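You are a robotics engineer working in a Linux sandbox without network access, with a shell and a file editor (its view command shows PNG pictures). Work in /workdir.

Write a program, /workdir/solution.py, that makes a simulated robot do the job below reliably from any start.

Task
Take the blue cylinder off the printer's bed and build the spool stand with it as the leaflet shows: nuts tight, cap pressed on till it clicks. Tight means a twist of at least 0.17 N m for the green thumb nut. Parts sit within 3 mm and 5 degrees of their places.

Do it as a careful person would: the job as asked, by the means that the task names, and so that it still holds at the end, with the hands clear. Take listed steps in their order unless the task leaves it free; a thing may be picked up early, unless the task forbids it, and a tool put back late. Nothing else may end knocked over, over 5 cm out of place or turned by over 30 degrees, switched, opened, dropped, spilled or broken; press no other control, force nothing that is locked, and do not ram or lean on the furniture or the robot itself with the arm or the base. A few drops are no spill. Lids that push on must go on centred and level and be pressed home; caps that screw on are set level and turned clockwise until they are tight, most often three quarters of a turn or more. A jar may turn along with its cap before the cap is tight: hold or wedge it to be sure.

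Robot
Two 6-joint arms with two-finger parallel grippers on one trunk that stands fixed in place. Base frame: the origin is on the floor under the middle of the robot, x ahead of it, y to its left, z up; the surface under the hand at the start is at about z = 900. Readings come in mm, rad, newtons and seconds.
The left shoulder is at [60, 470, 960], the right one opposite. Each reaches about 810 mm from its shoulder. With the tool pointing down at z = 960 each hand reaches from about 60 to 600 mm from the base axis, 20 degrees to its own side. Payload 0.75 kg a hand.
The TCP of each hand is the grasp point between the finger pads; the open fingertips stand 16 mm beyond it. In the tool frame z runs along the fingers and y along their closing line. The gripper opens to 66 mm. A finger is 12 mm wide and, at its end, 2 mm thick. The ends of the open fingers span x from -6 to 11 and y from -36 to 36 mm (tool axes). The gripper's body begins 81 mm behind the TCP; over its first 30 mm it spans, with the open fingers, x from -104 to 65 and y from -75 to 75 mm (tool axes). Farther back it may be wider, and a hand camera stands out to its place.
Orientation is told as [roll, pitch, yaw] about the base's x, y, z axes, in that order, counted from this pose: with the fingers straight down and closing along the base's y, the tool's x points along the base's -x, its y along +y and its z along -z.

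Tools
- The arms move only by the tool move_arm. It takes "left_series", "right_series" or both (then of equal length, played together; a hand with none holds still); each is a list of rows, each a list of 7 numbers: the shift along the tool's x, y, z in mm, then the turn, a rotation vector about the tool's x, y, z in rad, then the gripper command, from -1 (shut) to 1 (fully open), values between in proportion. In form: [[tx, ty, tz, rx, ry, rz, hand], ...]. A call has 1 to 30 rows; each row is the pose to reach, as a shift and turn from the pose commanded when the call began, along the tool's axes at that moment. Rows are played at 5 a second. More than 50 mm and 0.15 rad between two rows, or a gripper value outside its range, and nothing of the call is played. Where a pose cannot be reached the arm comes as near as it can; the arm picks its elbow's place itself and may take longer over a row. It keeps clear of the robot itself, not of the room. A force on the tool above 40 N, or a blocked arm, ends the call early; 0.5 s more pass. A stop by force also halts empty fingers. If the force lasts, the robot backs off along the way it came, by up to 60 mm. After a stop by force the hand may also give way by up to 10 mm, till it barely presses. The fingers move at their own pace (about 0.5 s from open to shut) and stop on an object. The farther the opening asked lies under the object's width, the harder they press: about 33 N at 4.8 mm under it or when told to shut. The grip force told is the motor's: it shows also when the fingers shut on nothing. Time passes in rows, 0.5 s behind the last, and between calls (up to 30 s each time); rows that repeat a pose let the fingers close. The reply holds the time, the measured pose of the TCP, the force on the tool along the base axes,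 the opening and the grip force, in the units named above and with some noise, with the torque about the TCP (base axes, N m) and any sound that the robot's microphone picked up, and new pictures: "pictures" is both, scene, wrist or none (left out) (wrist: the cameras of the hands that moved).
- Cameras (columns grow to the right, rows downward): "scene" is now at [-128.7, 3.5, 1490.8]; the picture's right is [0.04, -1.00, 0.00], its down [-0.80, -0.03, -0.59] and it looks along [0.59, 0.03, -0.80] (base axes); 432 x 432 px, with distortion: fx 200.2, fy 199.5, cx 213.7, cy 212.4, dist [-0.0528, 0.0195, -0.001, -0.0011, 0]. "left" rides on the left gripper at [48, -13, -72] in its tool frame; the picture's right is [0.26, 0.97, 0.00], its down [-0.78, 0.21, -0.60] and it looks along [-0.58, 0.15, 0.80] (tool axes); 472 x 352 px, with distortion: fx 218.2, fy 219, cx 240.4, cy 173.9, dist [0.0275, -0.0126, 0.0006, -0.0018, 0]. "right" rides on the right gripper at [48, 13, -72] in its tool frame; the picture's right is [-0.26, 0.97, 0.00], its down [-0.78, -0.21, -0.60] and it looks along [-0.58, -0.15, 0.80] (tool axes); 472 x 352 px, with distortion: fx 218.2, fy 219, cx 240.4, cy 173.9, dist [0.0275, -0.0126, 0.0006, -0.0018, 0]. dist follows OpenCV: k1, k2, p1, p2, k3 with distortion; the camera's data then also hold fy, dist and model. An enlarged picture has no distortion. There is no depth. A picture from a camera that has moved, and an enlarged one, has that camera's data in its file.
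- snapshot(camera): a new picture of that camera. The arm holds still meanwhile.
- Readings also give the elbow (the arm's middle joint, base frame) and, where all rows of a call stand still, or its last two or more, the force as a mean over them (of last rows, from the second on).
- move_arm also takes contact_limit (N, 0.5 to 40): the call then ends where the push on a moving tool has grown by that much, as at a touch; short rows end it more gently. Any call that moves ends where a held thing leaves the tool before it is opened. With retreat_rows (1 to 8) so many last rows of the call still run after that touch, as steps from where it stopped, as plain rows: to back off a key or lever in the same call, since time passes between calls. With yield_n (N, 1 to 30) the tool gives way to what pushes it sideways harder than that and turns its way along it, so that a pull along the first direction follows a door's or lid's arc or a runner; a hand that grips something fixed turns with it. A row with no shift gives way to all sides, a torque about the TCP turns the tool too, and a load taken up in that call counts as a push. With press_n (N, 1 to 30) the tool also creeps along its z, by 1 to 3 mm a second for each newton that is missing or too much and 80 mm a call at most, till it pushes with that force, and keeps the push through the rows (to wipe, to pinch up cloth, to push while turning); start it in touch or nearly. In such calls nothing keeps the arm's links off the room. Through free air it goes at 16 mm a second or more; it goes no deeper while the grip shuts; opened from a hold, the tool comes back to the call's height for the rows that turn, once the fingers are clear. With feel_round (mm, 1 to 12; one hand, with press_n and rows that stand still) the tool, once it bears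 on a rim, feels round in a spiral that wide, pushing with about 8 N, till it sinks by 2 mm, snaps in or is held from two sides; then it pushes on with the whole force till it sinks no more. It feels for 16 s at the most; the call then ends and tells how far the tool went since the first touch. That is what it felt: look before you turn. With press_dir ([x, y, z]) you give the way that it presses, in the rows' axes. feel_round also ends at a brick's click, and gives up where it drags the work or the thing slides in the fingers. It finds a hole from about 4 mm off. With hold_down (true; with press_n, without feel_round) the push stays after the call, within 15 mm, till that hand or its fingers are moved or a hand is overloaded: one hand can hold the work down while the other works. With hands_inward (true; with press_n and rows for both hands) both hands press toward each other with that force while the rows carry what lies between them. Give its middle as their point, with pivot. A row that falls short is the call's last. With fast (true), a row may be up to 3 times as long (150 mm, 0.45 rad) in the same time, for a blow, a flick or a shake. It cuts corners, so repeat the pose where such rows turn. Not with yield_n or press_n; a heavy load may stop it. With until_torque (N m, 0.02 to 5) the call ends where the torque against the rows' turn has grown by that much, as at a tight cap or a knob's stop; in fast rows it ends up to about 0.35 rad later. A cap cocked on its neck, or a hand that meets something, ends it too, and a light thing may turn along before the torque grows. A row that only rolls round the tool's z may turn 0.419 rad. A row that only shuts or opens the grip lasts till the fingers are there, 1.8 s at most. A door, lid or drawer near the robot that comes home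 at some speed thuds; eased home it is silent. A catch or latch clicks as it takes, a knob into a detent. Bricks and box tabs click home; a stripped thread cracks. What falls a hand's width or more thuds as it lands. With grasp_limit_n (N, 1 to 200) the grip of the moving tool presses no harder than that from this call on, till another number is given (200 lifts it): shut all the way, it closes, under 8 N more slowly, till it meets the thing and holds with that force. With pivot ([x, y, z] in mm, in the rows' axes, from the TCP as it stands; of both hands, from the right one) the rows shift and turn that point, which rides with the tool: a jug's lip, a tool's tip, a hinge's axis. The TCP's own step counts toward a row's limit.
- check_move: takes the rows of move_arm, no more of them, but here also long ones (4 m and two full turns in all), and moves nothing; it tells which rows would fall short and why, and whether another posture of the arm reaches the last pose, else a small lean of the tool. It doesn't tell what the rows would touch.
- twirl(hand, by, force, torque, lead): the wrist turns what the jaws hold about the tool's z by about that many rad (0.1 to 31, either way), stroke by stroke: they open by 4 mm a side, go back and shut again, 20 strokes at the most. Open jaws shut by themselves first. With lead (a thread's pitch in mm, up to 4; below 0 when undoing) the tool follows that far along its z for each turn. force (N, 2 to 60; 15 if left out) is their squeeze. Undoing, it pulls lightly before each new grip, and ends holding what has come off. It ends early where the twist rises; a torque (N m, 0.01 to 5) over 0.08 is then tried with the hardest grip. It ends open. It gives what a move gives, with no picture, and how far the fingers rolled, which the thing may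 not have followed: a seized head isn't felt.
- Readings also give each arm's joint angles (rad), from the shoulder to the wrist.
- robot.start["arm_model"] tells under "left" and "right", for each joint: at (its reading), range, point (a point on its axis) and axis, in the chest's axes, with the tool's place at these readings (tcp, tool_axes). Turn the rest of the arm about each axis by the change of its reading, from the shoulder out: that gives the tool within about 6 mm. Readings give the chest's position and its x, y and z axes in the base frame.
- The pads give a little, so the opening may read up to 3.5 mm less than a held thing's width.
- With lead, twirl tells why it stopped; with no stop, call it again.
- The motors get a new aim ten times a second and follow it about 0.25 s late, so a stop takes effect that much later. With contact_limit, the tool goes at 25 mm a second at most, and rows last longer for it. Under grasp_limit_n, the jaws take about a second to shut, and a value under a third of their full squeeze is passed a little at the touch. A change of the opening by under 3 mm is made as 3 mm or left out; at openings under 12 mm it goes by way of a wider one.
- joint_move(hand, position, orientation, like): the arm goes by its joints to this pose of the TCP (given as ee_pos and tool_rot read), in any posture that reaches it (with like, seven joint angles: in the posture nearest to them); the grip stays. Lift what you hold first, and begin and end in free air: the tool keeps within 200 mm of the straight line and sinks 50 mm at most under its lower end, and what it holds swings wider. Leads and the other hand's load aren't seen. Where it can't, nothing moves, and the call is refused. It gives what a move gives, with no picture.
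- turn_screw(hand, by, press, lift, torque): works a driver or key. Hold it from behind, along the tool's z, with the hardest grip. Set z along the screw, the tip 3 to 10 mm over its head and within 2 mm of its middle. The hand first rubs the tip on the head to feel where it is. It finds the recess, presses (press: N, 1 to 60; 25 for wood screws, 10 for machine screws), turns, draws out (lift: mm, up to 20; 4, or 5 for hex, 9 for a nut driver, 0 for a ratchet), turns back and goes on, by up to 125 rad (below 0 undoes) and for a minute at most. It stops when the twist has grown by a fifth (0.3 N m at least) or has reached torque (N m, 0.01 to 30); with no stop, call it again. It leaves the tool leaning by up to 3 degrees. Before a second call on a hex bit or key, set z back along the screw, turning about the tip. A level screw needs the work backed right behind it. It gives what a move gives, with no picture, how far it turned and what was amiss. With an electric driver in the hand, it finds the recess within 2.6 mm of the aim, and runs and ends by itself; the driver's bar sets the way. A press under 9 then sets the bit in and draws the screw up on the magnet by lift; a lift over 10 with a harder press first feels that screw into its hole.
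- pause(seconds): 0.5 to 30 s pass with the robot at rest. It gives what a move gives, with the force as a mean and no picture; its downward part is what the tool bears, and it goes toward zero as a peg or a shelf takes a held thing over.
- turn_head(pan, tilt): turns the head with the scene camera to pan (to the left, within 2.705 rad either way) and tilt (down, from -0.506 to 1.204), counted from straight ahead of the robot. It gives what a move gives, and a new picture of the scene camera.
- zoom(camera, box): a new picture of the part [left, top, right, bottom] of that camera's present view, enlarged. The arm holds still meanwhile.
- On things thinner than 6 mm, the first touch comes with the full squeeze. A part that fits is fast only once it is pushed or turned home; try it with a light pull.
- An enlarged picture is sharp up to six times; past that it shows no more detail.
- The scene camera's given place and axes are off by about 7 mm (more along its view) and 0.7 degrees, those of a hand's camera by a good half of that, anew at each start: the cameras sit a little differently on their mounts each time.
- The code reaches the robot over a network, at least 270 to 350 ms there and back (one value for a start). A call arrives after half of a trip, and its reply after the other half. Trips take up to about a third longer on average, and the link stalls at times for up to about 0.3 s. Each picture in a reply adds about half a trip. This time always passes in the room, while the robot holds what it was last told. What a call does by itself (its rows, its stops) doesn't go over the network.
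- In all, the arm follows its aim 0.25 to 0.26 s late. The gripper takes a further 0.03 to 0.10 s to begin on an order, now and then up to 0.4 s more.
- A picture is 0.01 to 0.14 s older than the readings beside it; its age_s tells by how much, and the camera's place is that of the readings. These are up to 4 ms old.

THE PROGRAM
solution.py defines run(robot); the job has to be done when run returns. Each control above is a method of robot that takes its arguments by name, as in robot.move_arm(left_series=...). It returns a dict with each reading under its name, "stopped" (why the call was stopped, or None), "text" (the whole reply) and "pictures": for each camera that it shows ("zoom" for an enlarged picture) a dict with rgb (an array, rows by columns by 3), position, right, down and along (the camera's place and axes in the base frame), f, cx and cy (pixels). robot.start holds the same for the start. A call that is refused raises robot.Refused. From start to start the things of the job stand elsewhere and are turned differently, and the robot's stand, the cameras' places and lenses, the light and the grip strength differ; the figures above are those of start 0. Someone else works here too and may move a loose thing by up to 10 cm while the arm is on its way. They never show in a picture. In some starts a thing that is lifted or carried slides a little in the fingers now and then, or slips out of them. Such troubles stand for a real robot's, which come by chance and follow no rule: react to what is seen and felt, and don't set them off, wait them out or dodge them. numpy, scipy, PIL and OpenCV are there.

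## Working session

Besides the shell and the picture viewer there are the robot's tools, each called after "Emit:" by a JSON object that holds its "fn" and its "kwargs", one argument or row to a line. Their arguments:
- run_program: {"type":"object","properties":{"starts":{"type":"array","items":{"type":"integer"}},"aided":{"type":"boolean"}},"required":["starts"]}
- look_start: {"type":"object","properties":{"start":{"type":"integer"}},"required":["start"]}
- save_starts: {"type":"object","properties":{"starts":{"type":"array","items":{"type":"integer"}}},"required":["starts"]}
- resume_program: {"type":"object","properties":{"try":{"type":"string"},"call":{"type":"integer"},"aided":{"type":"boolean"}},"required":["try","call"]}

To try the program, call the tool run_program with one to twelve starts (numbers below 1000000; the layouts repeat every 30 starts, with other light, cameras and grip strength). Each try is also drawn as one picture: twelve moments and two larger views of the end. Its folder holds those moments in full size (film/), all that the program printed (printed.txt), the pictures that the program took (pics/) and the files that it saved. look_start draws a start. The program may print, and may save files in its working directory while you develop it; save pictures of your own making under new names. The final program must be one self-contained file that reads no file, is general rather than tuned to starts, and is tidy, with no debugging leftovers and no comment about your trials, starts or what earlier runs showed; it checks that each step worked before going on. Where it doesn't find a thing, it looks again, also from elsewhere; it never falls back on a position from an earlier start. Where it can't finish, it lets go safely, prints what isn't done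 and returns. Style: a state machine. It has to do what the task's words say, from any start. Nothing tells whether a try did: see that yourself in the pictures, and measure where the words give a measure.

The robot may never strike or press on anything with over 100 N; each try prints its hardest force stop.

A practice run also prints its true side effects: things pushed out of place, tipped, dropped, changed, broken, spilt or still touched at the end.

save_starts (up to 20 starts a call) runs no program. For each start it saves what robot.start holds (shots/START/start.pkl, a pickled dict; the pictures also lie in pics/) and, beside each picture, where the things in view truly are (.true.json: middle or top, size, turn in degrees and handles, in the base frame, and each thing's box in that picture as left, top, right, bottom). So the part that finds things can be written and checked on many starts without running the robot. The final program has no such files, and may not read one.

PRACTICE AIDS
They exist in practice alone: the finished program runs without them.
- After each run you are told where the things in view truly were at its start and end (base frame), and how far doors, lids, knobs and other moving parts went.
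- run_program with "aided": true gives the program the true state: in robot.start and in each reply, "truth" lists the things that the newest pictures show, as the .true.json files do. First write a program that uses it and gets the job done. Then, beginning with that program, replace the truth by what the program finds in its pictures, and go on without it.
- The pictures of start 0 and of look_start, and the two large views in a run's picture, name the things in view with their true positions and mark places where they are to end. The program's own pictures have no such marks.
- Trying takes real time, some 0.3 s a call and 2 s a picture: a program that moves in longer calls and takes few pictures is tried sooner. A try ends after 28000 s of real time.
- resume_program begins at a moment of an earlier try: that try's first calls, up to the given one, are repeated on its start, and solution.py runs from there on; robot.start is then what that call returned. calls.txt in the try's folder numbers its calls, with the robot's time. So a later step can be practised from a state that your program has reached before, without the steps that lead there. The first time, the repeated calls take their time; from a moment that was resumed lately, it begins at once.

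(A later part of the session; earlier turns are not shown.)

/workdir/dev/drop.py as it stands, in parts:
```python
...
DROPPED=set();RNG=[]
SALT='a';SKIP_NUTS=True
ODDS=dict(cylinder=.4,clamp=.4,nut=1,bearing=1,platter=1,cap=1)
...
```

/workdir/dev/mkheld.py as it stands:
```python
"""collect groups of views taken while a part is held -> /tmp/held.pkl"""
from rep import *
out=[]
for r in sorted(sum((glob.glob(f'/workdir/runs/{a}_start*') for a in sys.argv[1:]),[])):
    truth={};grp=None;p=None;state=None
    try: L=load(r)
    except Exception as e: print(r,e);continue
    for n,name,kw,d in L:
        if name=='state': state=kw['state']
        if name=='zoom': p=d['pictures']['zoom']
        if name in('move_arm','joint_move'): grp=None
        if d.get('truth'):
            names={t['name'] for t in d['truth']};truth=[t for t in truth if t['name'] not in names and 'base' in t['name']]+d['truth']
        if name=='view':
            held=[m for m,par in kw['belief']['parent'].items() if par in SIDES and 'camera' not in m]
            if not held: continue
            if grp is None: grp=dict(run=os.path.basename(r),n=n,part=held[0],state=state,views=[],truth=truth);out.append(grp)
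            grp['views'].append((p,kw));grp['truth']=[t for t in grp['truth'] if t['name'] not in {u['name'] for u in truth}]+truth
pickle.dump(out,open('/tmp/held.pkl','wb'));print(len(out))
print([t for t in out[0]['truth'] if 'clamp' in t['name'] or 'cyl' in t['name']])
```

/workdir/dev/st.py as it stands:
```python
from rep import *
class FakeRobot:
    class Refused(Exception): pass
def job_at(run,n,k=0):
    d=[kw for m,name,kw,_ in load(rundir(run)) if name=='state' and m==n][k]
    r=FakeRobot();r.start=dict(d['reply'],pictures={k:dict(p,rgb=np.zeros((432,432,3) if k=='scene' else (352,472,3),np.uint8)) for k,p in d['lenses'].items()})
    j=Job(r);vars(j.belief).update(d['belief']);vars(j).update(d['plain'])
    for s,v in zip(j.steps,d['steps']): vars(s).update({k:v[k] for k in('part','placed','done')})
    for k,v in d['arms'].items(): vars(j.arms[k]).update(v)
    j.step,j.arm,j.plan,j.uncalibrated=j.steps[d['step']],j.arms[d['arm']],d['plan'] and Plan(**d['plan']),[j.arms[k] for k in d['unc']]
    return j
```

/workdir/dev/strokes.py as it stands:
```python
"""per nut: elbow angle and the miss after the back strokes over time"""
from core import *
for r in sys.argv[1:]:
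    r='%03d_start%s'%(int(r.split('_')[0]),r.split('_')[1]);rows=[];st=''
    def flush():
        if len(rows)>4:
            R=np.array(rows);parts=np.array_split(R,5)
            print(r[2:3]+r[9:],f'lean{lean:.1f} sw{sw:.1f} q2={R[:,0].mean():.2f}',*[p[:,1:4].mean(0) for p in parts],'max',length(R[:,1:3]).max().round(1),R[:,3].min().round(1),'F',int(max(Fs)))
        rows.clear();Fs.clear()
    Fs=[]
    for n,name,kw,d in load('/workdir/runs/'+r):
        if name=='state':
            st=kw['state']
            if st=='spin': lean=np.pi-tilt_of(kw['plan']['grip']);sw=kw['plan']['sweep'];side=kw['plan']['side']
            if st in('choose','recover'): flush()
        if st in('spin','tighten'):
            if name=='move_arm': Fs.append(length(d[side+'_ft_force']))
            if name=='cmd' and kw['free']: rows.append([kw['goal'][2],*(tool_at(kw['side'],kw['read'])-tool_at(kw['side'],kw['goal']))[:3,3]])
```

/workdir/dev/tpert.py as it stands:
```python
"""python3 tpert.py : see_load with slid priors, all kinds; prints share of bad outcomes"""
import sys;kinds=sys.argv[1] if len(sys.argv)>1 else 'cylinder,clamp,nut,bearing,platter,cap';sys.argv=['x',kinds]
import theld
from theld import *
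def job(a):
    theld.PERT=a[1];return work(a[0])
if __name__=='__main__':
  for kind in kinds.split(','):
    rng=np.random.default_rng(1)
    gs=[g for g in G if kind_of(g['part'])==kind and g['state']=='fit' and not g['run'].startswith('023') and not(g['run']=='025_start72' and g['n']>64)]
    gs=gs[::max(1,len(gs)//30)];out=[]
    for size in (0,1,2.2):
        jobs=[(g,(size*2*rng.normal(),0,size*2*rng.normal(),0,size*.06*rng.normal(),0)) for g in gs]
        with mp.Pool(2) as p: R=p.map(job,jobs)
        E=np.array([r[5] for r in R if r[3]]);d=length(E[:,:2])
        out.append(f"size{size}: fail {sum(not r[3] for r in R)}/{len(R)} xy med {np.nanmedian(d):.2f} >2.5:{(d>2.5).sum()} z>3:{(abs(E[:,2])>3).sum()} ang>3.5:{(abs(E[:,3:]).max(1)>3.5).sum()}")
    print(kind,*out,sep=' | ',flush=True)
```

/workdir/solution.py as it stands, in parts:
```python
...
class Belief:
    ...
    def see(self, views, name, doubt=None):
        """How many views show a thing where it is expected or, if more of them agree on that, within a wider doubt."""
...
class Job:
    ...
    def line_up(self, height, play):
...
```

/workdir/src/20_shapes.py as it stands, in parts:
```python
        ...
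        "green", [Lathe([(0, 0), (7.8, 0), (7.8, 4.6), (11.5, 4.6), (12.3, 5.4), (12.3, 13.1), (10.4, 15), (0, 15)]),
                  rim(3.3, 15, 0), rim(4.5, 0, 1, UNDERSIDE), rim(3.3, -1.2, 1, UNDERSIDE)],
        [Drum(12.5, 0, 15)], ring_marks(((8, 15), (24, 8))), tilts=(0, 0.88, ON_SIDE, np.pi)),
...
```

```bash
cd /workdir; sed -i 's/rim(3.3, 15, 0)/rim(3.3, 15, 1)/' src/20_shapes.py; python3 dev/nutyaw.py $(ls runs | grep ^025) | cut -c1-100; cd dev; python3 strokes.py $(ls ../runs | grep ^025 | sed 's/^0//;s/start//') | cut -c1-160 | tail -26; grep capgap ../runs/025_start*/trace.txt | awk -F'[: ]+' '{a[$1]=a[$1]" "$5 substr($9,1,1)} END{for(k in a) print substr(k,9,12) a[k]}' | sort | cut -c1-120; timeout 300 python3 trelay.py 2>&1 | tail
```

```text
025_start17 grip 33.7
   -1 offset -22.0 -1.0 first steps [110, 114, 1, 112, 1] tot 2196.0 2024(0.08) 2077(0.07) 2129(0.12
   1 offset -25.0 17.0 first steps [102, 1, 93, 91, 90] tot 2199.0 1826(-0.01) 1874(0.09) 1925(0.06)
025_start33 grip 21.7
   1 offset -30.0 -8.0 first steps [97, 98, 95, 93, 91] tot 2189.0 1793(0.08) 1845(0.16) 1899(0.13) 
   -1 offset -35.0 -13.0 first steps [132, 124, 126, 1, 128] tot 2187.0 2044(0.07) 2097(0.12) 2150(0
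025_start36 grip 21.7
   -1 offset -25.0 16.0 first steps [95, 98, 96, 1, 92] tot 2185.0 1913(0.04) 1966(0.12) 2019(0.11) 
   1 offset -128.0 -9.0 first steps [113, 119, 119, 120, 120] tot 2188.0 2151(0.07) 2179(0.28) 2188(
025_start37 grip 32.0
   1 offset -20.0 3.0 first steps [109, 114, 116, 1, 113] tot 2197.0 1915(0.00) 1969(0.03) 2022(0.04
   -1 offset -20.0 -10.0 first steps [104, 103, 104, 104, 105] tot 2191.0 1990(0.03) 2043(0.05) 2095
025_start41 grip 33.6
   1 offset -20.0 5.0 first steps [110, 115, 1, 113, 1] tot 2198.0 2166(-0.01) 2194(0.09) 2196(0.27)
   -1 offset -29.0 -12.0 first steps [131, 129, 128, 131, 1] tot 2193.0 2075(0.05) 2131(0.06) 2183(0
025_start42 grip 33.7
   -1 offset -22.0 -1.0 first steps [113, 113, 112, 110, 115] tot 2197.0 1912(0.06) 1964(0.16) 2017(
   1 offset -15.0 -6.0 first steps [41, 42, 1, 43, 42] tot 2197.0 1938(0.22) 1963(0.14) 1986(0.16) 2
025_start50 grip 32.7
   -1 offset -30.0 -9.0 first steps [135, 141, 139, 136, 138] tot 2192.0 2068(-0.03) 2121(0.07) 2173
   1 offset -42.0 4.0 first steps [98, 1, 94, 91, 1] tot 2196.0 1848(-0.04) 1901(0.08) 1953(0.01) 20
025_start51 grip 33.5
   -1 offset -23.0 6.0 first steps [113, 111, 112, 1, 113] tot 2200.0 1920(0.01) 1972(0.05) 2023(0.0
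   1 offset -19.0 -1.0 first steps [1, 95, 1, 97, 1] tot 2201.0 1915(0.03) 1968(0.13) 2021(0.09) 207
025_start54 grip 25.1
   1 offset -19.0 1.0 first steps [112, 115, 113, 1, 109] tot 2192.0 2026(0.08) 2077(0.01) 2128(-0.0
   -1 offset -26.0 -5.0 first steps [113, 107, 113, 1, 112] tot 2189.0 2017(0.05) 2070(0.09) 2123(0.
025_start55 grip 23.5
   1 offset -21.0 -6.0 first steps [136, 1, 138, 134, 138] tot 2186.0 2053(0.08) 2105(0.14) 2154(0.1
   -1 offset -21.0 -3.0 first steps [94, 93, 90, 90, 90] tot 2190.0 1779(0.07) 1831(0.14) 1885(0.09)
025_start57 grip 33.8
   1 offset -22.0 -7.0 first steps [76, 1, 80, 1, 71] tot 2204.0 1951(0.05) 2006(0.09) 2061(0.12) 21
   -1 offset -15.0 -5.0 first steps [117, 119, 120, 120, 119] tot 2198.0 2036(0.01) 2091(0.09) 2144(
025_start72 grip 33.9
   -1 offset -21.0 1.0 first steps [113, 112, 113, 110, 1] tot 2197.0 2139(0.05) 2190(0.48) 2197(0.3
   1 offset -17.0 -14.0 first steps [42, 42, 1, 43, 1] tot 2196.0 1911(0.14) 1936(0.14) 1962(0.17) 1
517 lean0.4 sw1.9 q2=1.23 [-0.  -0.   0.4] [ 0.2 -0.1 -0. ] [ 0.1  0.  -0.1] [-0.1  0.1  0.1] [ 0.1 -0.8 -0.9] max 2.7 -1.9 F 20
517 lean0.9 sw1.6 q2=0.90 [-0.4 -0.3 -0.5] [-0.3 -0.5 -0.5] [-0.3 -0.9 -0.5] [-0.1 -0.3 -0.4] [-0.  -0.9 -0.5] max 3.2 -1.5 F 24
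533 lean0.7 sw1.6 q2=1.04 [-0.2  0.1 -0.5] [-0.   0.1  0.2] [ 0.2  0.3 -0.1] [ 0.  -0.2 -0.1] [ 0.1 -0.7 -0.4] max 2.9 -1.6 F 20
533 lean0.4 sw2.2 q2=1.33 [-0.2  0.1 -0. ] [0.1 0.1 0.1] [ 0.   0.1 -0. ] [-0.1  0.   0.2] [-0.  -0.8 -0.9] max 3.7 -2.4 F 16
536 lean0.7 sw1.6 q2=1.06 [-0.1  0.1 -0.3] [-0.  -0.2  0.2] [0.  0.2 0.3] [ 0.  0. -0.] [ 0.1 -0.9 -0.7] max 2.9 -2.0 F 19
536 lean0.4 sw2.1 q2=1.38 [ 0.   0.2 -0.2] [ 0.1 -0.1  0.2] [-0.1 -0.  -0.1] [0.  0.1 0.1] [ 0.1 -1.1  0.1] max 3.6 -0.6 F 14
537 lean0.5 sw1.9 q2=0.94 [-0.1 -0.1  0.1] [-0.4 -0.  -0.1] [-0.6 -0.2  0.6] [-0.8 -0.2 -0.1] [-0.1 -0.7  0.3] max 2.3 -0.8 F 19
537 lean0.4 sw1.8 q2=1.19 [ 0.1 -0.   0.2] [-0.   0.3  0.2] [-0.  -0.  -0.1] [ 0.1  0.2 -0.2] [ 0.3 -1.  -0.4] max 3.8 -2.1 F 18
541 lean0.5 sw1.9 q2=0.92 [-0.2  0.7  0.1] [0.2 0.9 0.5] [-0.1  0.9  0.2] [-0.2  1.   0.8] [ 0.  -0.   0.6] max 2.2 -1.3 F 23
541 lean0.4 sw2.2 q2=1.55 [0.  0.2 0.1] [-0.3 -0.1  0. ] [ 0.  -0.  -0.1] [ 0.1 -0.3  0.1] [ 1.5 -0.5  0.3] max 3.6 -1.7 F 16
542 lean0.4 sw1.9 q2=1.35 [ 0.3 -0.1 -0. ] [-0.1  0.2  0. ] [-0.   0.1  0.2] [ 0.4 -0.1  0.2] [ 0.3  0.  -0.1] max 1.8 -1.4 F 14
542 lean0.9 sw0.8 q2=0.89 [-0.5  0.1 -0.3] [ 0.  -0.2 -0.8] [ 0.2  0.6 -1.5] [ 0.   0.5 -0.8] [ 0.5  0.1 -0.4] max 2.7 -3.6 F 19
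550 lean0.4 sw2.4 q2=1.80 [ 0.1 -0.2 -0.2] [0.  0.1 0.3] [ 0.  -0.1 -0. ] [ 0.2 -0.2 -0.2] [ 0.4  0.1 -0.9] max 2.1 -2.5 F 13
550 lean0.9 sw1.6 q2=0.89 [0.4 0.  0.5] [ 0.3 -0.   0.8] [0.2 0.  0.5] [-0.1 -0.5  0.1] [ 0.3 -0.2  0.6] max 3.0 -0.7 F 22
551 lean0.7 sw1.9 q2=0.97 [-0.4 -1.1 -0.5] [-0.7 -1.  -0.7] [-0.6 -1.3 -0.6] [-0.9 -0.3 -1.7] [ 0.8 -0.4 -1.4] max 3.9 -3.5 F 22
551 lean0.7 sw1.6 q2=1.07 [-0.3  0.7 -0.9] [-0.  -0.4  0.1] [ 0.1  0.1 -0.1] [-0.1 -0.3  0.9] [-0.5 -0.4  0.1] max 3.7 -2.4 F 20
554 lean0.5 sw1.9 q2=0.84 [-0.2 -0.1 -0.1] [-0.3 -0.3 -0.5] [-0.6 -0.2 -0.4] [-0.2 -0.2 -0.4] [ 0.5 -0.6 -0.5] max 3.4 -1.0 F 24
554 lean0.5 sw1.9 q2=1.24 [ 0.2 -0.2  0. ] [0.3 0.3 0.1] [-0.1 -0.2 -0.2] [-0.1 -0.1 -0. ] [ 0.5 -0.2 -0.1] max 3.2 -0.7 F 15
555 lean0.4 sw2.4 q2=1.24 [ 0.2 -0.1  0.3] [0.3 0.2 0.2] [0.3 0.  0. ] [-0.3 -0.2 -0.1] [-0.5 -0.7 -0.3] max 3.5 -1.1 F 15
555 lean0.7 sw1.6 q2=1.00 [-0.5  0.4 -1.4] [ 0.1  0.5 -1.2] [-0.2 -0.1  0.4] [ 0.2  0.3 -0.1] [ 0.5 -0.7  0.1] max 4.4 -1.9 F 21
557 lean0.9 sw1.4 q2=0.85 [-0.1  0.4 -1.4] [-0.3  0.2 -1.5] [-0.2  0.1 -1.5] [ 0.3  0.1 -2. ] [-0.1 -0.4 -1.3] max 3.5 -3.6 F 21
557 lean0.4 sw2.1 q2=1.42 [-0.   0.2 -0.3] [-0.  -0.4  0. ] [0.4 0.  0.1] [-0.3  0.1 -0. ] [ 0.3  0.1 -0.1] max 2.1 -1.9 F 17
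572 lean0.4 sw1.9 q2=1.34 [-0.2  0.1 -0.4] [ 0.1 -0.1  0. ] [0.  0.  0.2] [-0.1 -0.1  0.1] [ 0.4 -0.2  0.1] max 2.4 -1.4 F 14
572 lean0.9 sw0.8 q2=0.88 [ 0.2 -0.  -0.7] [ 0.3  0.4 -1. ] [ 0.3  0.9 -1. ] [ 0.7  0.8 -0.8] [ 0.5  0.5 -0.5] max 3.1 -1.8 F 20
025_start17/ 0.63F 1.22F -0.06T -0.31T -0.53T
025_start33/ 0.59F 0.78F 0.24F -0.55T -0.47T
025_start36/ 1.16F 1.38F 1.08F 0.03T -0.14T
025_start37/ 0.54F 0.56F 0.72F -0.72T -0.99T
025_start41/ 0.56F 0.70F 0.45F -0.75T -1.01T
025_start42/ 0.58F 0.59F -0.29T -0.16T -0.41T
025_start50/ 0.46F 0.72F 0.44F -0.51T -0.70T
025_start51/ 0.89F 0.91F 1.12F -0.17T 0.02T
025_start54/ 0.60F 0.81F -0.55T -0.49T -0.97T
025_start55/ 0.80F 0.70F 0.51F -0.44T -0.54T
025_start57/ 0.40F 0.52F 0.27F -0.80T -1.17T
025_start72/ -8.07F -8.13F -7.89F -7.85F -7.98F -7.97F -7.79F -8.02F -7.79F -7.98F -8.14F -8.03F -7.90F -8.02F -7.94F -8
Traceback (most recent call last):
  File "/workdir/dev/trelay.py", line 12, in <module>
    part,tilt=sys.argv[1].replace('_',' '),float(sys.argv[2])
              ~~~~~~~~^^^
IndexError: list index out of range
```

```bash
cd /workdir/dev; cat trelay.py; ls ../runs | grep -c .
```

```text
from st import *
from tplan import scene,sh
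run='20_2'
L=[(n,kw['state'],kw['step']) for n,name,kw,_ in load(rundir(run)) if name=='state']
n=[n for n,s,k in L if s=='take' and k==1][0]
def fake_spots(self,radius):
    spots=np.array([(x, y, TABLE_Z) for x in range(300, 521, 20) for y in range(-240, 241, 20)]);chosen=[]
    for spot in sorted(spots, key=lambda spot: max(length(spot - SHOULDER[side]) for side in SIDES)):
        if all(length(spot - other) > 70 for other in chosen) and all(self.belief.distance(name, spot) > radius for name in self.belief.things()): chosen.append(spot)
    return chosen
Scout.bare_spots=fake_spots
part,tilt=sys.argv[1].replace('_',' '),float(sys.argv[2])
for s in map(int,sys.argv[3:]):
    out=[];t0=time.time()
    for hd in (0,np.pi/2,np.pi,-np.pi/2):
        j=job_at(run,n);r=scene(s);vars(j.belief).update({k:v for k,v in vars(r.belief).items() if k not in('read',)})
        b=j.belief
        for k in SIDES: b.read[k]=REST[k]
        if part!='cylinder': b.put('cylinder','base',frame(UP*14),RESTING)
        j.step=next(x for x in j.steps if x.kind==kind_of(part))
        P=b.pose(part)
        if part=='cylinder': P=frame((*fake_spots(j.scout,70)[0],))
        b.put(part,None,P@turned(z=hd)@shape_of(part).lying(tilt),RESTING)
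        p=j.transfer(part,b.pose(part))
        if p.cost<np.inf: out.append(sh(p))
        else: out.append('relay:'+sh(j.relay(part)))
    print(s,int(time.time()-t0),*out,flush=True)
94
```

```bash
cd /workdir/dev; (for a in "nut_a 3.1416" "nut_a 1.5708" "nut_a 0.88"; do echo $a; timeout 170 python3 trelay.py $a 0 7; done > /tmp/a.txt 2>&1 & for a in "cap 3.1416" "cap 1.5708" "clamp 0.81" "cylinder 1.7"; do echo $a; timeout 130 python3 trelay.py $a 0 7; done > /tmp/b.txt 2>&1; wait); cut -c1-200 /tmp/a.txt /tmp/b.txt
```

```text
nut_a 3.1416
0 45 relay:r8/2.5 relay:r8/2.5 relay:r8/2.5 relay:r8/2.5
7 32 relay:r10/2.5 relay:r10/2.5 relay:r10/2.5 relay:r10/2.5
nut_a 1.5708
0 1 l4/1.1 l29/1.2 l4/1.1 l11/1.1
7 8 r8/1.1 r8/1.1 relay:r0/1.6 r10/1.1
nut_a 0.88
0 2 l3/.7 l2/.8 l2/.7 l3/.5
7 1 r9/1.1 r8/1.1 r6/1.1 r7/1.1
cap 3.1416
0 47 relay:l11/2.5 relay:l11/2.5 relay:l10/2.5 relay:l9/2.5
7 34 relay:l3/2.5 relay:l3/2.5 relay:l3/2.5 relay:l3/2.5
cap 1.5708
0 1 l5/1.6 l7/1.6 l3/1.6 l5/1.6
7 1 l4/1.6 l7/1.0 l4/1.6 l3/1.6
clamp 0.81
0 0 relay:NONE r19/.5 r7/.5 r6/.5
7 1 relay:r2/.3 relay:NONE l14/.5 l16/.5
cylinder 1.7
0 1 r4/1.3 relay:NONE l3/1.3 l3/1.3
7 2 r2/1.5 l1/1.5 l2/1.5 l1/1.6
```

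```bash
cd /workdir; sed -i "s/^SALT='a'/SALT='b'/; s/^ODDS=.*/ODDS=dict(cylinder=.5,clamp=.6,nut=.6,bearing=.5,platter=.5,cap=.8)/" dev/drop.py; ./build.sh; python3 dev/lint.py; awk 'length>120' solution.py; ./build.sh dev/tail.py dev/drop.py; rm -rf /tmp/src_026; cp -r src /tmp/src_026
```

```text
attr? self SIGHT_STEPS 487
long 1852 122
        """Measures the stand anew, or finds it again if it has been pushed; gives the parts that were in their places."""
```

```bash
cd /workdir; sed -i 's/gives the parts that were in their places\./gives the parts seen in place./' src/70_job.py; ./build.sh dev/tail.py dev/drop.py; cp src/* /tmp/src_026/
```

```text
(no output)
```

Emit:
{"fn": "run_program", "kwargs": {
  "starts": [72,60,61,62,63,64,66,69,73,74,76,79],
  "aided": true
}}

```text
start 72: the program ran to its end; ended at 228 s after 102 calls; force stops 0; side effects: none; picture: runs/026_start72/film.png
truly, at the start (base frame, mm): spool stand base middle [422.0, -20.0, 931.0], turned 0.0 degrees; blue cylinder middle [693.0, -290.0, 1061.0], turned 89.0 degrees; cone clamp middle [469.0, -285.0, 925.0], turned 10.0 degrees; platter bearing middle [362.0, -160.0, 906.0], turned -162.0 degrees; spool platter middle [444.0, 206.0, 926.0], turned 4.0 degrees; green thumb nut middle [414.0, 98.0, 907.0], turned 39.0 degrees; green thumb nut middle [349.0, -269.0, 907.0], turned -159.0 degrees; end cap middle [326.0, 88.0, 910.0], turned 55.0 degrees; open glue pot middle [570.0, -15.0, 909.0], turned -90.0 degrees; foam glue dabber middle [615.0, -75.0, 925.0]; sponge middle [635.0, 95.0, 916.0]; sanding block middle [605.0, 240.0, 915.0], turned -32.0 degrees; cable chain middle [705.0, -263.0, 1229.0], slid to 0.0 (shut 0.0, open 52.0)
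truly, at the end (base frame, mm): spool stand base middle [422.0, -20.0, 931.0], turned 0.0 degrees; blue cylinder middle [622.0, -144.0, 923.0], turned 151.0 degrees; cone clamp middle [469.0, -285.0, 925.0], turned 10.0 degrees; platter bearing middle [362.0, -160.0, 906.0], turned -162.0 degrees; spool platter middle [444.0, 206.0, 926.0], turned 4.0 degrees; green thumb nut middle [414.0, 98.0, 907.0], turned 39.0 degrees; green thumb nut middle [349.0, -269.0, 907.0], turned -159.0 degrees; end cap middle [326.0, 88.0, 910.0], turned 55.0 degrees; support scrap middle [546.0, -679.0, 905.0], turned 30.0 degrees; memory stick middle [600.0, -708.0, 930.0], turned -90.0 degrees; memory stick middle [600.0, -742.0, 930.0], turned -90.0 degrees; stick rack middle [600.0, -725.0, 907.0], turned -90.0 degrees; printer purge button middle [669.0, -635.0, 1052.0], slid to -0.0 (shut 0.0, open 2.0); printer heat button middle [669.0, -603.0, 1052.0], slid to -0.0 (shut 0.0, open 2.0); printer stop button middle [669.0, -635.0, 1024.0], slid to -0.0 (shut 0.0, open 2.0); printer bed out button middle [669.0, -603.0, 1024.0], slid to -0.0 (shut 0.0, open 2.0)
truly, parts that move: cable chain slides from 0 (shut) to 52 (open) mm: 0 at the start, 0 to 0 on the way, 0 at the end; printer power switch turns from -12 (shut) to 12 (open) degrees: 12 at the start, 12 to 12 on the way, 12 at the end; printer purge button slides from 0 (shut) to 2 (open) mm: -0 at the start, -0 to -0 on the way, -0 at the end; printer heat button slides from 0 (shut) to 2 (open) mm: -0 at the start, -0 to -0 on the way, -0 at the end; printer stop button slides from 0 (shut) to 2 (open) mm: -0 at the start, -0 to -0 on the way, -0 at the end; printer bed out button slides from 0 (shut) to 2 (open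) mm: -0 at the start, -0 to -0 on the way, -0 at the end; laptop lid turns from 0 (shut) to 135 (open) degrees: 123 at the start, 123 to 123 on the way, 123 at the end; print bed slides from 0 (shut) to 150 (open) mm: 150 at the start, 150 to 150 on the way, 150 at the end
DROP cylinder 1105 (622, -144, 923, 97) [43] cylinder in the ring: x
[52] cylinder in the ring: no arm can get at the part
[57] cylinder in the ring: no arm can get at the part
[62] cylinder in the ring: no arm can get at the part
[67] cylinder in the ring: no arm can get at the part
[72] cylinder in the ring: no arm can get at the part
[77] cylinder in the ring: no arm can get at the part
[82] cylinder in the ring: no arm can get at the part
[87] cylinder in the ring: no arm can get at the part
[92] cylinder in the ring: no arm can get at the part
[97] cylinder in the ring: no arm can get at the part
[102] cylinder in the ring: no arm can get at the part
Not done: cylinder in the ring, clamp on the studs, first nut tight, second nut tight, bearing on the shaft, platter on the shaft, cap pressed on
END [('cylinder', 923, 97)]
calls 102 cpu 106 real 444

start 60: the program ran to its end; ended at 589 s after 312 calls; force stops 0; side effects: none; picture: runs/026_start60/film.png
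truly, at the start (base frame, mm): spool stand base middle [388.0, 3.0, 931.0], turned -102.0 degrees; blue cylinder middle [761.0, -267.0, 1061.0], turned -143.0 degrees; cone clamp middle [531.0, -149.0, 925.0], turned 101.0 degrees; platter bearing middle [367.0, -168.0, 906.0], turned 125.0 degrees; spool platter middle [464.0, 234.0, 926.0], turned 89.0 degrees; green thumb nut middle [329.0, 146.0, 907.0], turned -84.0 degrees; green thumb nut middle [280.0, -15.0, 907.0], turned -165.0 degrees; end cap middle [452.0, 143.0, 910.0], turned -169.0 degrees; open glue pot middle [570.0, -15.0, 909.0], turned -90.0 degrees; foam glue dabber middle [615.0, -75.0, 925.0]; sanding block middle [605.0, 240.0, 915.0], turned -32.0 degrees; spool stand leaflet middle [378.0, 520.0, 1033.0], turned -91.0 degrees; sponge middle [635.0, 95.0, 916.0]
truly, at the end (base frame, mm): spool stand base middle [388.0, 3.0, 931.0], turned -102.0 degrees; blue cylinder middle [388.0, 3.0, 982.0], turned 137.0 degrees; cone clamp middle [388.0, 3.0, 939.0], turned 78.0 degrees; platter bearing middle [388.0, 3.0, 970.0], turned 135.0 degrees; spool platter middle [388.0, 3.0, 1002.0], turned 20.0 degrees; green thumb nut middle [401.0, 64.0, 959.0], turned -86.0 degrees; green thumb nut middle [376.0, -58.0, 959.0], turned -175.0 degrees; end cap middle [388.0, 3.0, 1046.0], turned 153.0 degrees; support scrap middle [546.0, -679.0, 905.0], turned 30.0 degrees; memory stick middle [600.0, -708.0, 930.0], turned -90.0 degrees; memory stick middle [600.0, -742.0, 930.0], turned -90.0 degrees; stick rack middle [600.0, -725.0, 907.0], turned -90.0 degrees; printer purge button middle [669.0, -635.0, 1052.0], slid to -0.0 (shut 0.0, open 2.0); printer heat button middle [669.0, -603.0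, 1052.0], slid to -0.0 (shut 0.0, open 2.0); printer stop button middle [669.0, -635.0, 1024.0], slid to -0.0 (shut 0.0, open 2.0); printer print button middle [669.0, -571.0, 1052.0], slid to -0.0 (shut 0.0, open 2.0)
truly, parts that move: printer purge button slides from 0 (shut) to 2 (open) mm: -0 at the start, -0 to -0 on the way, -0 at the end; printer heat button slides from 0 (shut) to 2 (open) mm: -0 at the start, -0 to -0 on the way, -0 at the end; printer stop button slides from 0 (shut) to 2 (open) mm: -0 at the start, -0 to -0 on the way, -0 at the end; printer bed out button slides from 0 (shut) to 2 (open) mm: -0 at the start, -0 to -0 on the way, -0 at the end; printer print button slides from 0 (shut) to 2 (open) mm: -0 at the start, -0 to -0 on the way, -0 at the end; laptop lid turns from 0 (shut) to 135 (open) degrees: 123 at the start, 123 to 123 on the way, 123 at the end; cable chain slides from 0 (shut) to 52 (open) mm: 0 at the start, 0 to 0 on the way, 0 at the end; print bed slides from 0 (shut) to 150 (open) mm: 150 at the start, 150 to 150 on the way, 150 at the end
DROP cylinder 1107 (438, 16, 934, 88) [44] cylinder in the ring: x
DROP nut 1013 (312, 169, 907, 0) (376, -58, 959, 0) [146] second nut tight: x
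DROP platter 1086 (422, 211, 926, 0) [221] platter on the shaft: x
DROP cap 1133 (380, 196, 910, 0) [264] cap pressed on: x
The spool stand is built.
END []
calls 312 cpu 71 real 888

start 61: the program ran to its end; ended at 628 s after 322 calls; force stops 0; side effects: dabber tipped; dabber was pushed out of place; picture: runs/026_start61/film.png
truly, at the start (base frame, mm): spool stand base middle [424.0, 57.0, 931.0], turned -88.0 degrees; blue cylinder middle [776.0, -209.0, 1062.0], turned -56.0 degrees; cone clamp middle [523.0, -229.0, 925.0], turned -157.0 degrees; platter bearing middle [321.0, -110.0, 906.0], turned 100.0 degrees; spool platter middle [452.0, 264.0, 926.0], turned -1.0 degrees; green thumb nut middle [283.0, 76.0, 907.0], turned 77.0 degrees; green thumb nut middle [302.0, 199.0, 907.0], turned -67.0 degrees; end cap middle [347.0, 258.0, 910.0], turned 78.0 degrees; open glue pot middle [570.0, 35.0, 909.0], turned -90.0 degrees; sanding block middle [605.0, 290.0, 915.0], turned -32.0 degrees; foam glue dabber middle [615.0, -25.0, 925.0]; sponge middle [635.0, 145.0, 916.0]; spool stand leaflet middle [411.0, 564.0, 1033.0], turned -92.0 degrees
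truly, at the end (base frame, mm): spool stand base middle [424.0, 57.0, 931.0], turned -88.0 degrees; blue cylinder middle [424.0, 57.0, 982.0], turned 166.0 degrees; cone clamp middle [424.0, 57.0, 939.0], turned -88.0 degrees; spool platter middle [423.0, 57.0, 1002.0], turned -97.0 degrees; green thumb nut middle [422.0, 119.0, 959.0], turned 92.0 degrees; green thumb nut middle [426.0, -5.0, 959.0], turned -85.0 degrees; end cap middle [424.0, 57.0, 1046.0], turned 59.0 degrees; support scrap middle [546.0, -629.0, 905.0], turned 30.0 degrees; memory stick middle [600.0, -658.0, 930.0], turned -90.0 degrees; memory stick middle [600.0, -692.0, 930.0], turned -90.0 degrees; stick rack middle [600.0, -675.0, 907.0], turned -90.0 degrees; printer purge button middle [669.0, -585.0, 1052.0], slid to -0.0 (shut 0.0, open 2.0); printer stop button middle [669.0, -585.0, 1024.0], slid to -0.0 (shut 0.0, open 2.0); printer heat button middle [669.0, -553.0, 1052.0], slid to -0.0 (shut 0.0, open 2.0); printer print button middle [669.0, -521.0, 1052.0], slid to -0.0 (shut 0.0, open 2.0); printer load button middle [669.0, -553.0, 997.0], slid to -0.0 (shut 0.0, open 2.0)
truly, parts that move: printer purge button slides from 0 (shut) to 2 (open) mm: -0 at the start, -0 to -0 on the way, -0 at the end; printer stop button slides from 0 (shut) to 2 (open) mm: -0 at the start, -0 to -0 on the way, -0 at the end; printer heat button slides from 0 (shut) to 2 (open) mm: -0 at the start, -0 to -0 on the way, -0 at the end; printer bed out button slides from 0 (shut) to 2 (open) mm: -0 at the start, -0 to -0 on the way, -0 at the end; printer print button slides from 0 (shut) to 2 (open) mm: -0 at the start, -0 to -0 on the way, -0 at the end; printer load button slides from 0 (shut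) to 2 (open) mm: -0 at the start, -0 to -0 on the way, -0 at the end; laptop lid turns from 0 (shut) to 135 (open) degrees: 123 at the start, 123 to 123 on the way, 123 at the end; cable chain slides from 0 (shut) to 52 (open) mm: 0 at the start, 0 to 0 on the way, 0 at the end
DROP cylinder 1082 (552, -7, 933, 89) [43] cylinder in the ring: x
DROP clamp 1108 (528, -301, 923, 47) [88] clamp on the studs: x
DROP bearing 1129 (363, -54, 914, 17) [183] bearing on the shaft: x
[190] bearing on the shaft: the part is not on the stand
DROP platter 1127 (393, 286, 937, 14) [233] platter on the shaft: x
DROP cap 1102 (333, 157, 910, 0) [278] cap pressed on: x
The spool stand is built.
END []
calls 322 cpu 77 real 911

start 62: the program ran to its end; ended at 676 s after 347 calls; force stops 0; side effects: none; picture: runs/026_start62/film.png
truly, at the start (base frame, mm): spool stand base middle [415.0, -80.0, 931.0], turned -90.0 degrees; blue cylinder middle [737.0, -420.0, 1061.0], turned -103.0 degrees; cone clamp middle [440.0, -380.0, 925.0], turned -45.0 degrees; platter bearing middle [335.0, -230.0, 906.0], turned -141.0 degrees; spool platter middle [404.0, 116.0, 926.0], turned -126.0 degrees; green thumb nut middle [511.0, -196.0, 907.0], turned 130.0 degrees; green thumb nut middle [306.0, -133.0, 907.0], turned 103.0 degrees; end cap middle [285.0, 6.0, 910.0], turned -25.0 degrees; spool stand leaflet middle [385.0, 424.0, 1033.0], turned -91.0 degrees; open glue pot middle [570.0, -115.0, 909.0], turned -90.0 degrees; foam glue dabber middle [615.0, -175.0, 925.0]; cable chain middle [705.0, -363.0, 1229.0], slid to 0.0 (shut 0.0, open 52.0); sponge middle [635.0, -5.0, 916.0]; printed base plate middle [630.0, 300.0, 909.0], turned -86.0 degrees
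truly, at the end (base frame, mm): spool stand base middle [415.0, -80.0, 931.0], turned -90.0 degrees; blue cylinder middle [415.0, -80.0, 982.0], turned -60.0 degrees; cone clamp middle [415.0, -80.0, 939.0], turned -90.0 degrees; spool platter middle [415.0, -81.0, 1002.0], turned -111.0 degrees; green thumb nut middle [415.0, -142.0, 959.0], turned 60.0 degrees; green thumb nut middle [415.0, -18.0, 959.0], turned -81.0 degrees; end cap middle [415.0, -80.0, 1046.0], turned -45.0 degrees; support scrap middle [546.0, -779.0, 905.0], turned 30.0 degrees; printer print button middle [669.0, -671.0, 1052.0], slid to -0.0 (shut 0.0, open 2.0); memory stick middle [600.0, -808.0, 930.0], turned -90.0 degrees; printer heat button middle [669.0, -703.0, 1052.0], slid to -0.0 (shut 0.0, open 2.0); printer home button middle [669.0, -671.0, 1024.0], slid to -0.0 (shut 0.0, open 2.0); printer purge button middle [669.0, -735.0, 1052.0], slid to -0.0 (shut 0.0, open 2.0); printer bed out button middle [669.0, -703.0, 1024.0], slid to -0.0 (shut 0.0, open 2.0); printer stop button middle [669.0, -735.0, 1024.0], slid to -0.0 (shut 0.0, open 2.0); memory stick middle [600.0, -842.0, 930.0], turned -90.0 degrees
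truly, parts that move: cable chain slides from 0 (shut) to 52 (open) mm: 0 at the start, 0 to 0 on the way, 0 at the end; printer print button slides from 0 (shut) to 2 (open) mm: -0 at the start, -0 to -0 on the way, -0 at the end; printer heat button slides from 0 (shut) to 2 (open) mm: -0 at the start, -0 to -0 on the way, -0 at the end; printer home button slides from 0 (shut) to 2 (open) mm: -0 at the start, -0 to -0 on the way, -0 at the end; printer purge button slides from 0 (shut) to 2 (open) mm: -0 at the start, -0 to -0 on the way, -0 at the end; printer bed out button slides from 0 (shut) to 2 (open) mm: -0 at the start, -0 to -0 on the way, -0 at the end; printer unload button slides from 0 (shut) to 2 (open) mm: -0 at the start, -0 to -0 on the way, -0 at the end; laptop lid turns from 0 (shut) to 135 (open) degrees: 123 at the start, 123 to 123 on the way, 123 at the end
DROP nut 1200 (511, -196, 907, 0) (324, -19, 907, 180) [95] first nut tight: x
[133] first nut tight: the part is no longer where it was
DROP nut 1011 (436, -159, 921, 0) (415, -18, 959, 0) [178] second nut tight: x
[185] second nut tight: the part has not gone down to its place
[195] second nut tight: the part is no longer where it was
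DROP platter 1123 (386, 67, 926, 0) [256] platter on the shaft: x
DROP cap 1121 (307, -75, 910, 0) [302] cap pressed on: x
The spool stand is built.
END []
calls 347 cpu 92 real 984

start 63: the program ran to its end; ended at 787 s after 379 calls; force stops 0; side effects: none; picture: runs/026_start63/film.png
truly, at the start (base frame, mm): spool stand base middle [416.0, -120.0, 931.0], turned 92.0 degrees; blue cylinder middle [779.0, -367.0, 1061.0], turned 32.0 degrees; cone clamp middle [536.0, -391.0, 925.0], turned -133.0 degrees; platter bearing middle [349.0, -271.0, 906.0], turned 103.0 degrees; spool platter middle [404.0, 118.0, 926.0], turned -88.0 degrees; green thumb nut middle [515.0, -226.0, 907.0], turned -45.0 degrees; green thumb nut middle [308.0, -103.0, 907.0], turned 66.0 degrees; end cap middle [501.0, 161.0, 910.0], turned 4.0 degrees; sanding block middle [605.0, 140.0, 915.0], turned -32.0 degrees; open glue pot middle [570.0, -115.0, 909.0], turned -90.0 degrees; sponge middle [635.0, -5.0, 916.0]; spool stand leaflet middle [400.0, 420.0, 1033.0], turned -90.0 degrees; foam glue dabber middle [615.0, -175.0, 925.0]
truly, at the end (base frame, mm): spool stand base middle [415.0, -120.0, 931.0], turned 92.0 degrees; blue cylinder middle [415.0, -119.0, 982.0], turned 77.0 degrees; cone clamp middle [415.0, -120.0, 939.0], turned -88.0 degrees; spool platter middle [414.0, -120.0, 1002.0], turned -111.0 degrees; green thumb nut middle [418.0, -182.0, 959.0], turned -96.0 degrees; green thumb nut middle [413.0, -58.0, 959.0], turned -147.0 degrees; end cap middle [415.0, -119.0, 1046.0], turned -98.0 degrees; support scrap middle [546.0, -779.0, 905.0], turned 30.0 degrees; memory stick middle [600.0, -808.0, 930.0], turned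 -90.0 degrees; printer print button middle [669.0, -671.0, 1052.0], slid to -0.0 (shut 0.0, open 2.0); printer heat button middle [669.0, -703.0, 1052.0], slid to -0.0 (shut 0.0, open 2.0); printer home button middle [669.0, -671.0, 1024.0], slid to -0.0 (shut 0.0, open 2.0); printer purge button middle [669.0, -735.0, 1052.0], slid to -0.0 (shut 0.0, open 2.0); printer bed out button middle [669.0, -703.0, 1024.0], slid to -0.0 (shut 0.0, open 2.0); printer stop button middle [669.0, -735.0, 1024.0], slid to -0.0 (shut 0.0, open 2.0); memory stick middle [600.0, -842.0, 930.0], turned -90.0 degrees
truly, parts that move: printer print button slides from 0 (shut) to 2 (open) mm: -0 at the start, -0 to -0 on the way, -0 at the end; printer home button slides from 0 (shut) to 2 (open) mm: -0 at the start, -0 to -0 on the way, -0 at the end; printer bed out button slides from 0 (shut) to 2 (open) mm: -0 at the start, -0 to -0 on the way, -0 at the end; printer unload button slides from 0 (shut) to 2 (open) mm: -0 at the start, -0 to -0 on the way, -0 at the end; printer stop button slides from 0 (shut) to 2 (open) mm: -0 at the start, -0 to -0 on the way, -0 at the end; printer load button slides from 0 (shut) to 2 (open) mm: -0 at the start, -0 to -0 on the way, -0 at the end; printer heat button slides from 0 (shut) to 2 (open) mm: -0 at the start, -0 to -0 on the way, -0 at the end; printer purge button slides from 0 (shut) to 2 (open) mm: -0 at the start, -0 to -0 on the way, -0 at the end
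DROP nut 1071 (515, -226, 907, 0) (405, 80, 912, 180) [99] first nut tight: x
[107] first nut tight: no arm can get at the part
[118] first nut tight: the part is no longer where it was
[152] first nut tight: the part is no longer where it was
DROP nut 1009 (498, -237, 907, 0) (413, -58, 959, 0) [192] second nut tight: x
[199] second nut tight: the part is not on the stand
DROP bearing 1156 (463, -237, 906, 180) [241] bearing on the shaft: x
DROP platter 1129 (314, 63, 926, 0) [286] platter on the shaft: x
DROP cap 1103 (532, 187, 910, 0) [333] cap pressed on: x
The spool stand is built.
END [('bearing', 970, 180)]
calls 379 cpu 113 real 1146

start 64: the program ran to its end; ended at 703 s after 372 calls; force stops 0; side effects: st nut0 on the floor; picture: runs/026_start64/film.png
truly, at the start (base frame, mm): spool stand base middle [408.0, 84.0, 931.0], turned -92.0 degrees; blue cylinder middle [727.0, -237.0, 1061.0], turned -142.0 degrees; cone clamp middle [453.0, -180.0, 925.0], turned 79.0 degrees; platter bearing middle [293.0, 15.0, 906.0], turned -136.0 degrees; spool platter middle [461.0, 257.0, 926.0], turned -104.0 degrees; green thumb nut middle [318.0, -56.0, 907.0], turned -5.0 degrees; green thumb nut middle [500.0, 152.0, 907.0], turned -105.0 degrees; end cap middle [321.0, 273.0, 910.0], turned -111.0 degrees; open glue pot middle [570.0, 35.0, 909.0], turned -90.0 degrees; sanding block middle [605.0, 290.0, 915.0], turned -32.0 degrees; foam glue dabber middle [615.0, -25.0, 925.0]; sponge middle [635.0, 145.0, 916.0]; spool stand leaflet middle [400.0, 570.0, 1033.0], turned -90.0 degrees
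truly, at the end (base frame, mm): spool stand base middle [407.0, 84.0, 931.0], turned -92.0 degrees; blue cylinder middle [407.0, 84.0, 982.0], turned 130.0 degrees; cone clamp middle [408.0, 84.0, 939.0], turned 88.0 degrees; platter bearing middle [408.0, 84.0, 970.0], turned -159.0 degrees; spool platter middle [408.0, 84.0, 1002.0], turned 163.0 degrees; green thumb nut middle [-1531.0, -183.0, 13.0], turned -56.0 degrees; green thumb nut middle [406.0, 22.0, 959.0], turned -64.0 degrees; end cap middle [407.0, 84.0, 1046.0], turned -158.0 degrees; memory stick middle [600.0, -658.0, 930.0], turned -90.0 degrees; memory stick middle [600.0, -692.0, 930.0], turned -90.0 degrees; stick rack middle [600.0, -675.0, 907.0], turned -90.0 degrees
truly, parts that move: printer heat button slides from 0 (shut) to 2 (open) mm: -0 at the start, -0 to -0 on the way, -0 at the end; printer load button slides from 0 (shut) to 2 (open) mm: -0 at the start, -0 to -0 on the way, -0 at the end; printer unload button slides from 0 (shut) to 2 (open) mm: -0 at the start, -0 to -0 on the way, -0 at the end; printer power switch turns from -12 (shut) to 12 (open) degrees: 12 at the start, 12 to 12 on the way, 12 at the end; printer purge button slides from 0 (shut) to 2 (open) mm: -0 at the start, -0 to -0 on the way, -0 at the end; printer stop button slides from 0 (shut) to 2 (open) mm: -0 at the start, -0 to -0 on the way, -0 at the end; printer bed out button slides from 0 (shut) to 2 (open) mm: -0 at the start, -0 to -0 on the way, -0 at the end; printer print button slides from 0 (shut) to 2 (open) mm: -0 at the start, -0 to -0 on the way, -0 at the end
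DROP cylinder 1113 (524, -160, 923, 97) [43] cylinder in the ring: x
DROP nut 1126 (-931, 49, 13, 90) (500, 152, 907, 0) [116] first nut tight: x
The nut is nowhere to be seen.
Not done: first nut tight, second nut tight, bearing on the shaft, platter on the shaft, cap pressed on
SKIP first nut tight
DROP bearing 1129 (321, 125, 906, 0) [213] bearing on the shaft: x
DROP platter 1087 (429, 249, 926, 0) [259] platter on the shaft: x
[276] platter on the shaft: the left arm: stopped in row 6 (left hand): the held thing left the tool; the commanded pose is now the measured one
[311] cap pressed on: the part is no longer where it was
DROP cap 1064 (290, 311, 910, 0) [327] cap pressed on: x
The spool stand is built.
END [('nut', 13, 90)]
calls 372 cpu 102 real 1009

start 66: the program ran to its end; ended at 789 s after 361 calls; force stops 0; side effects: st platter was dropped, not set down; st clamp was dropped, not set down; picture: runs/026_start66/film.png
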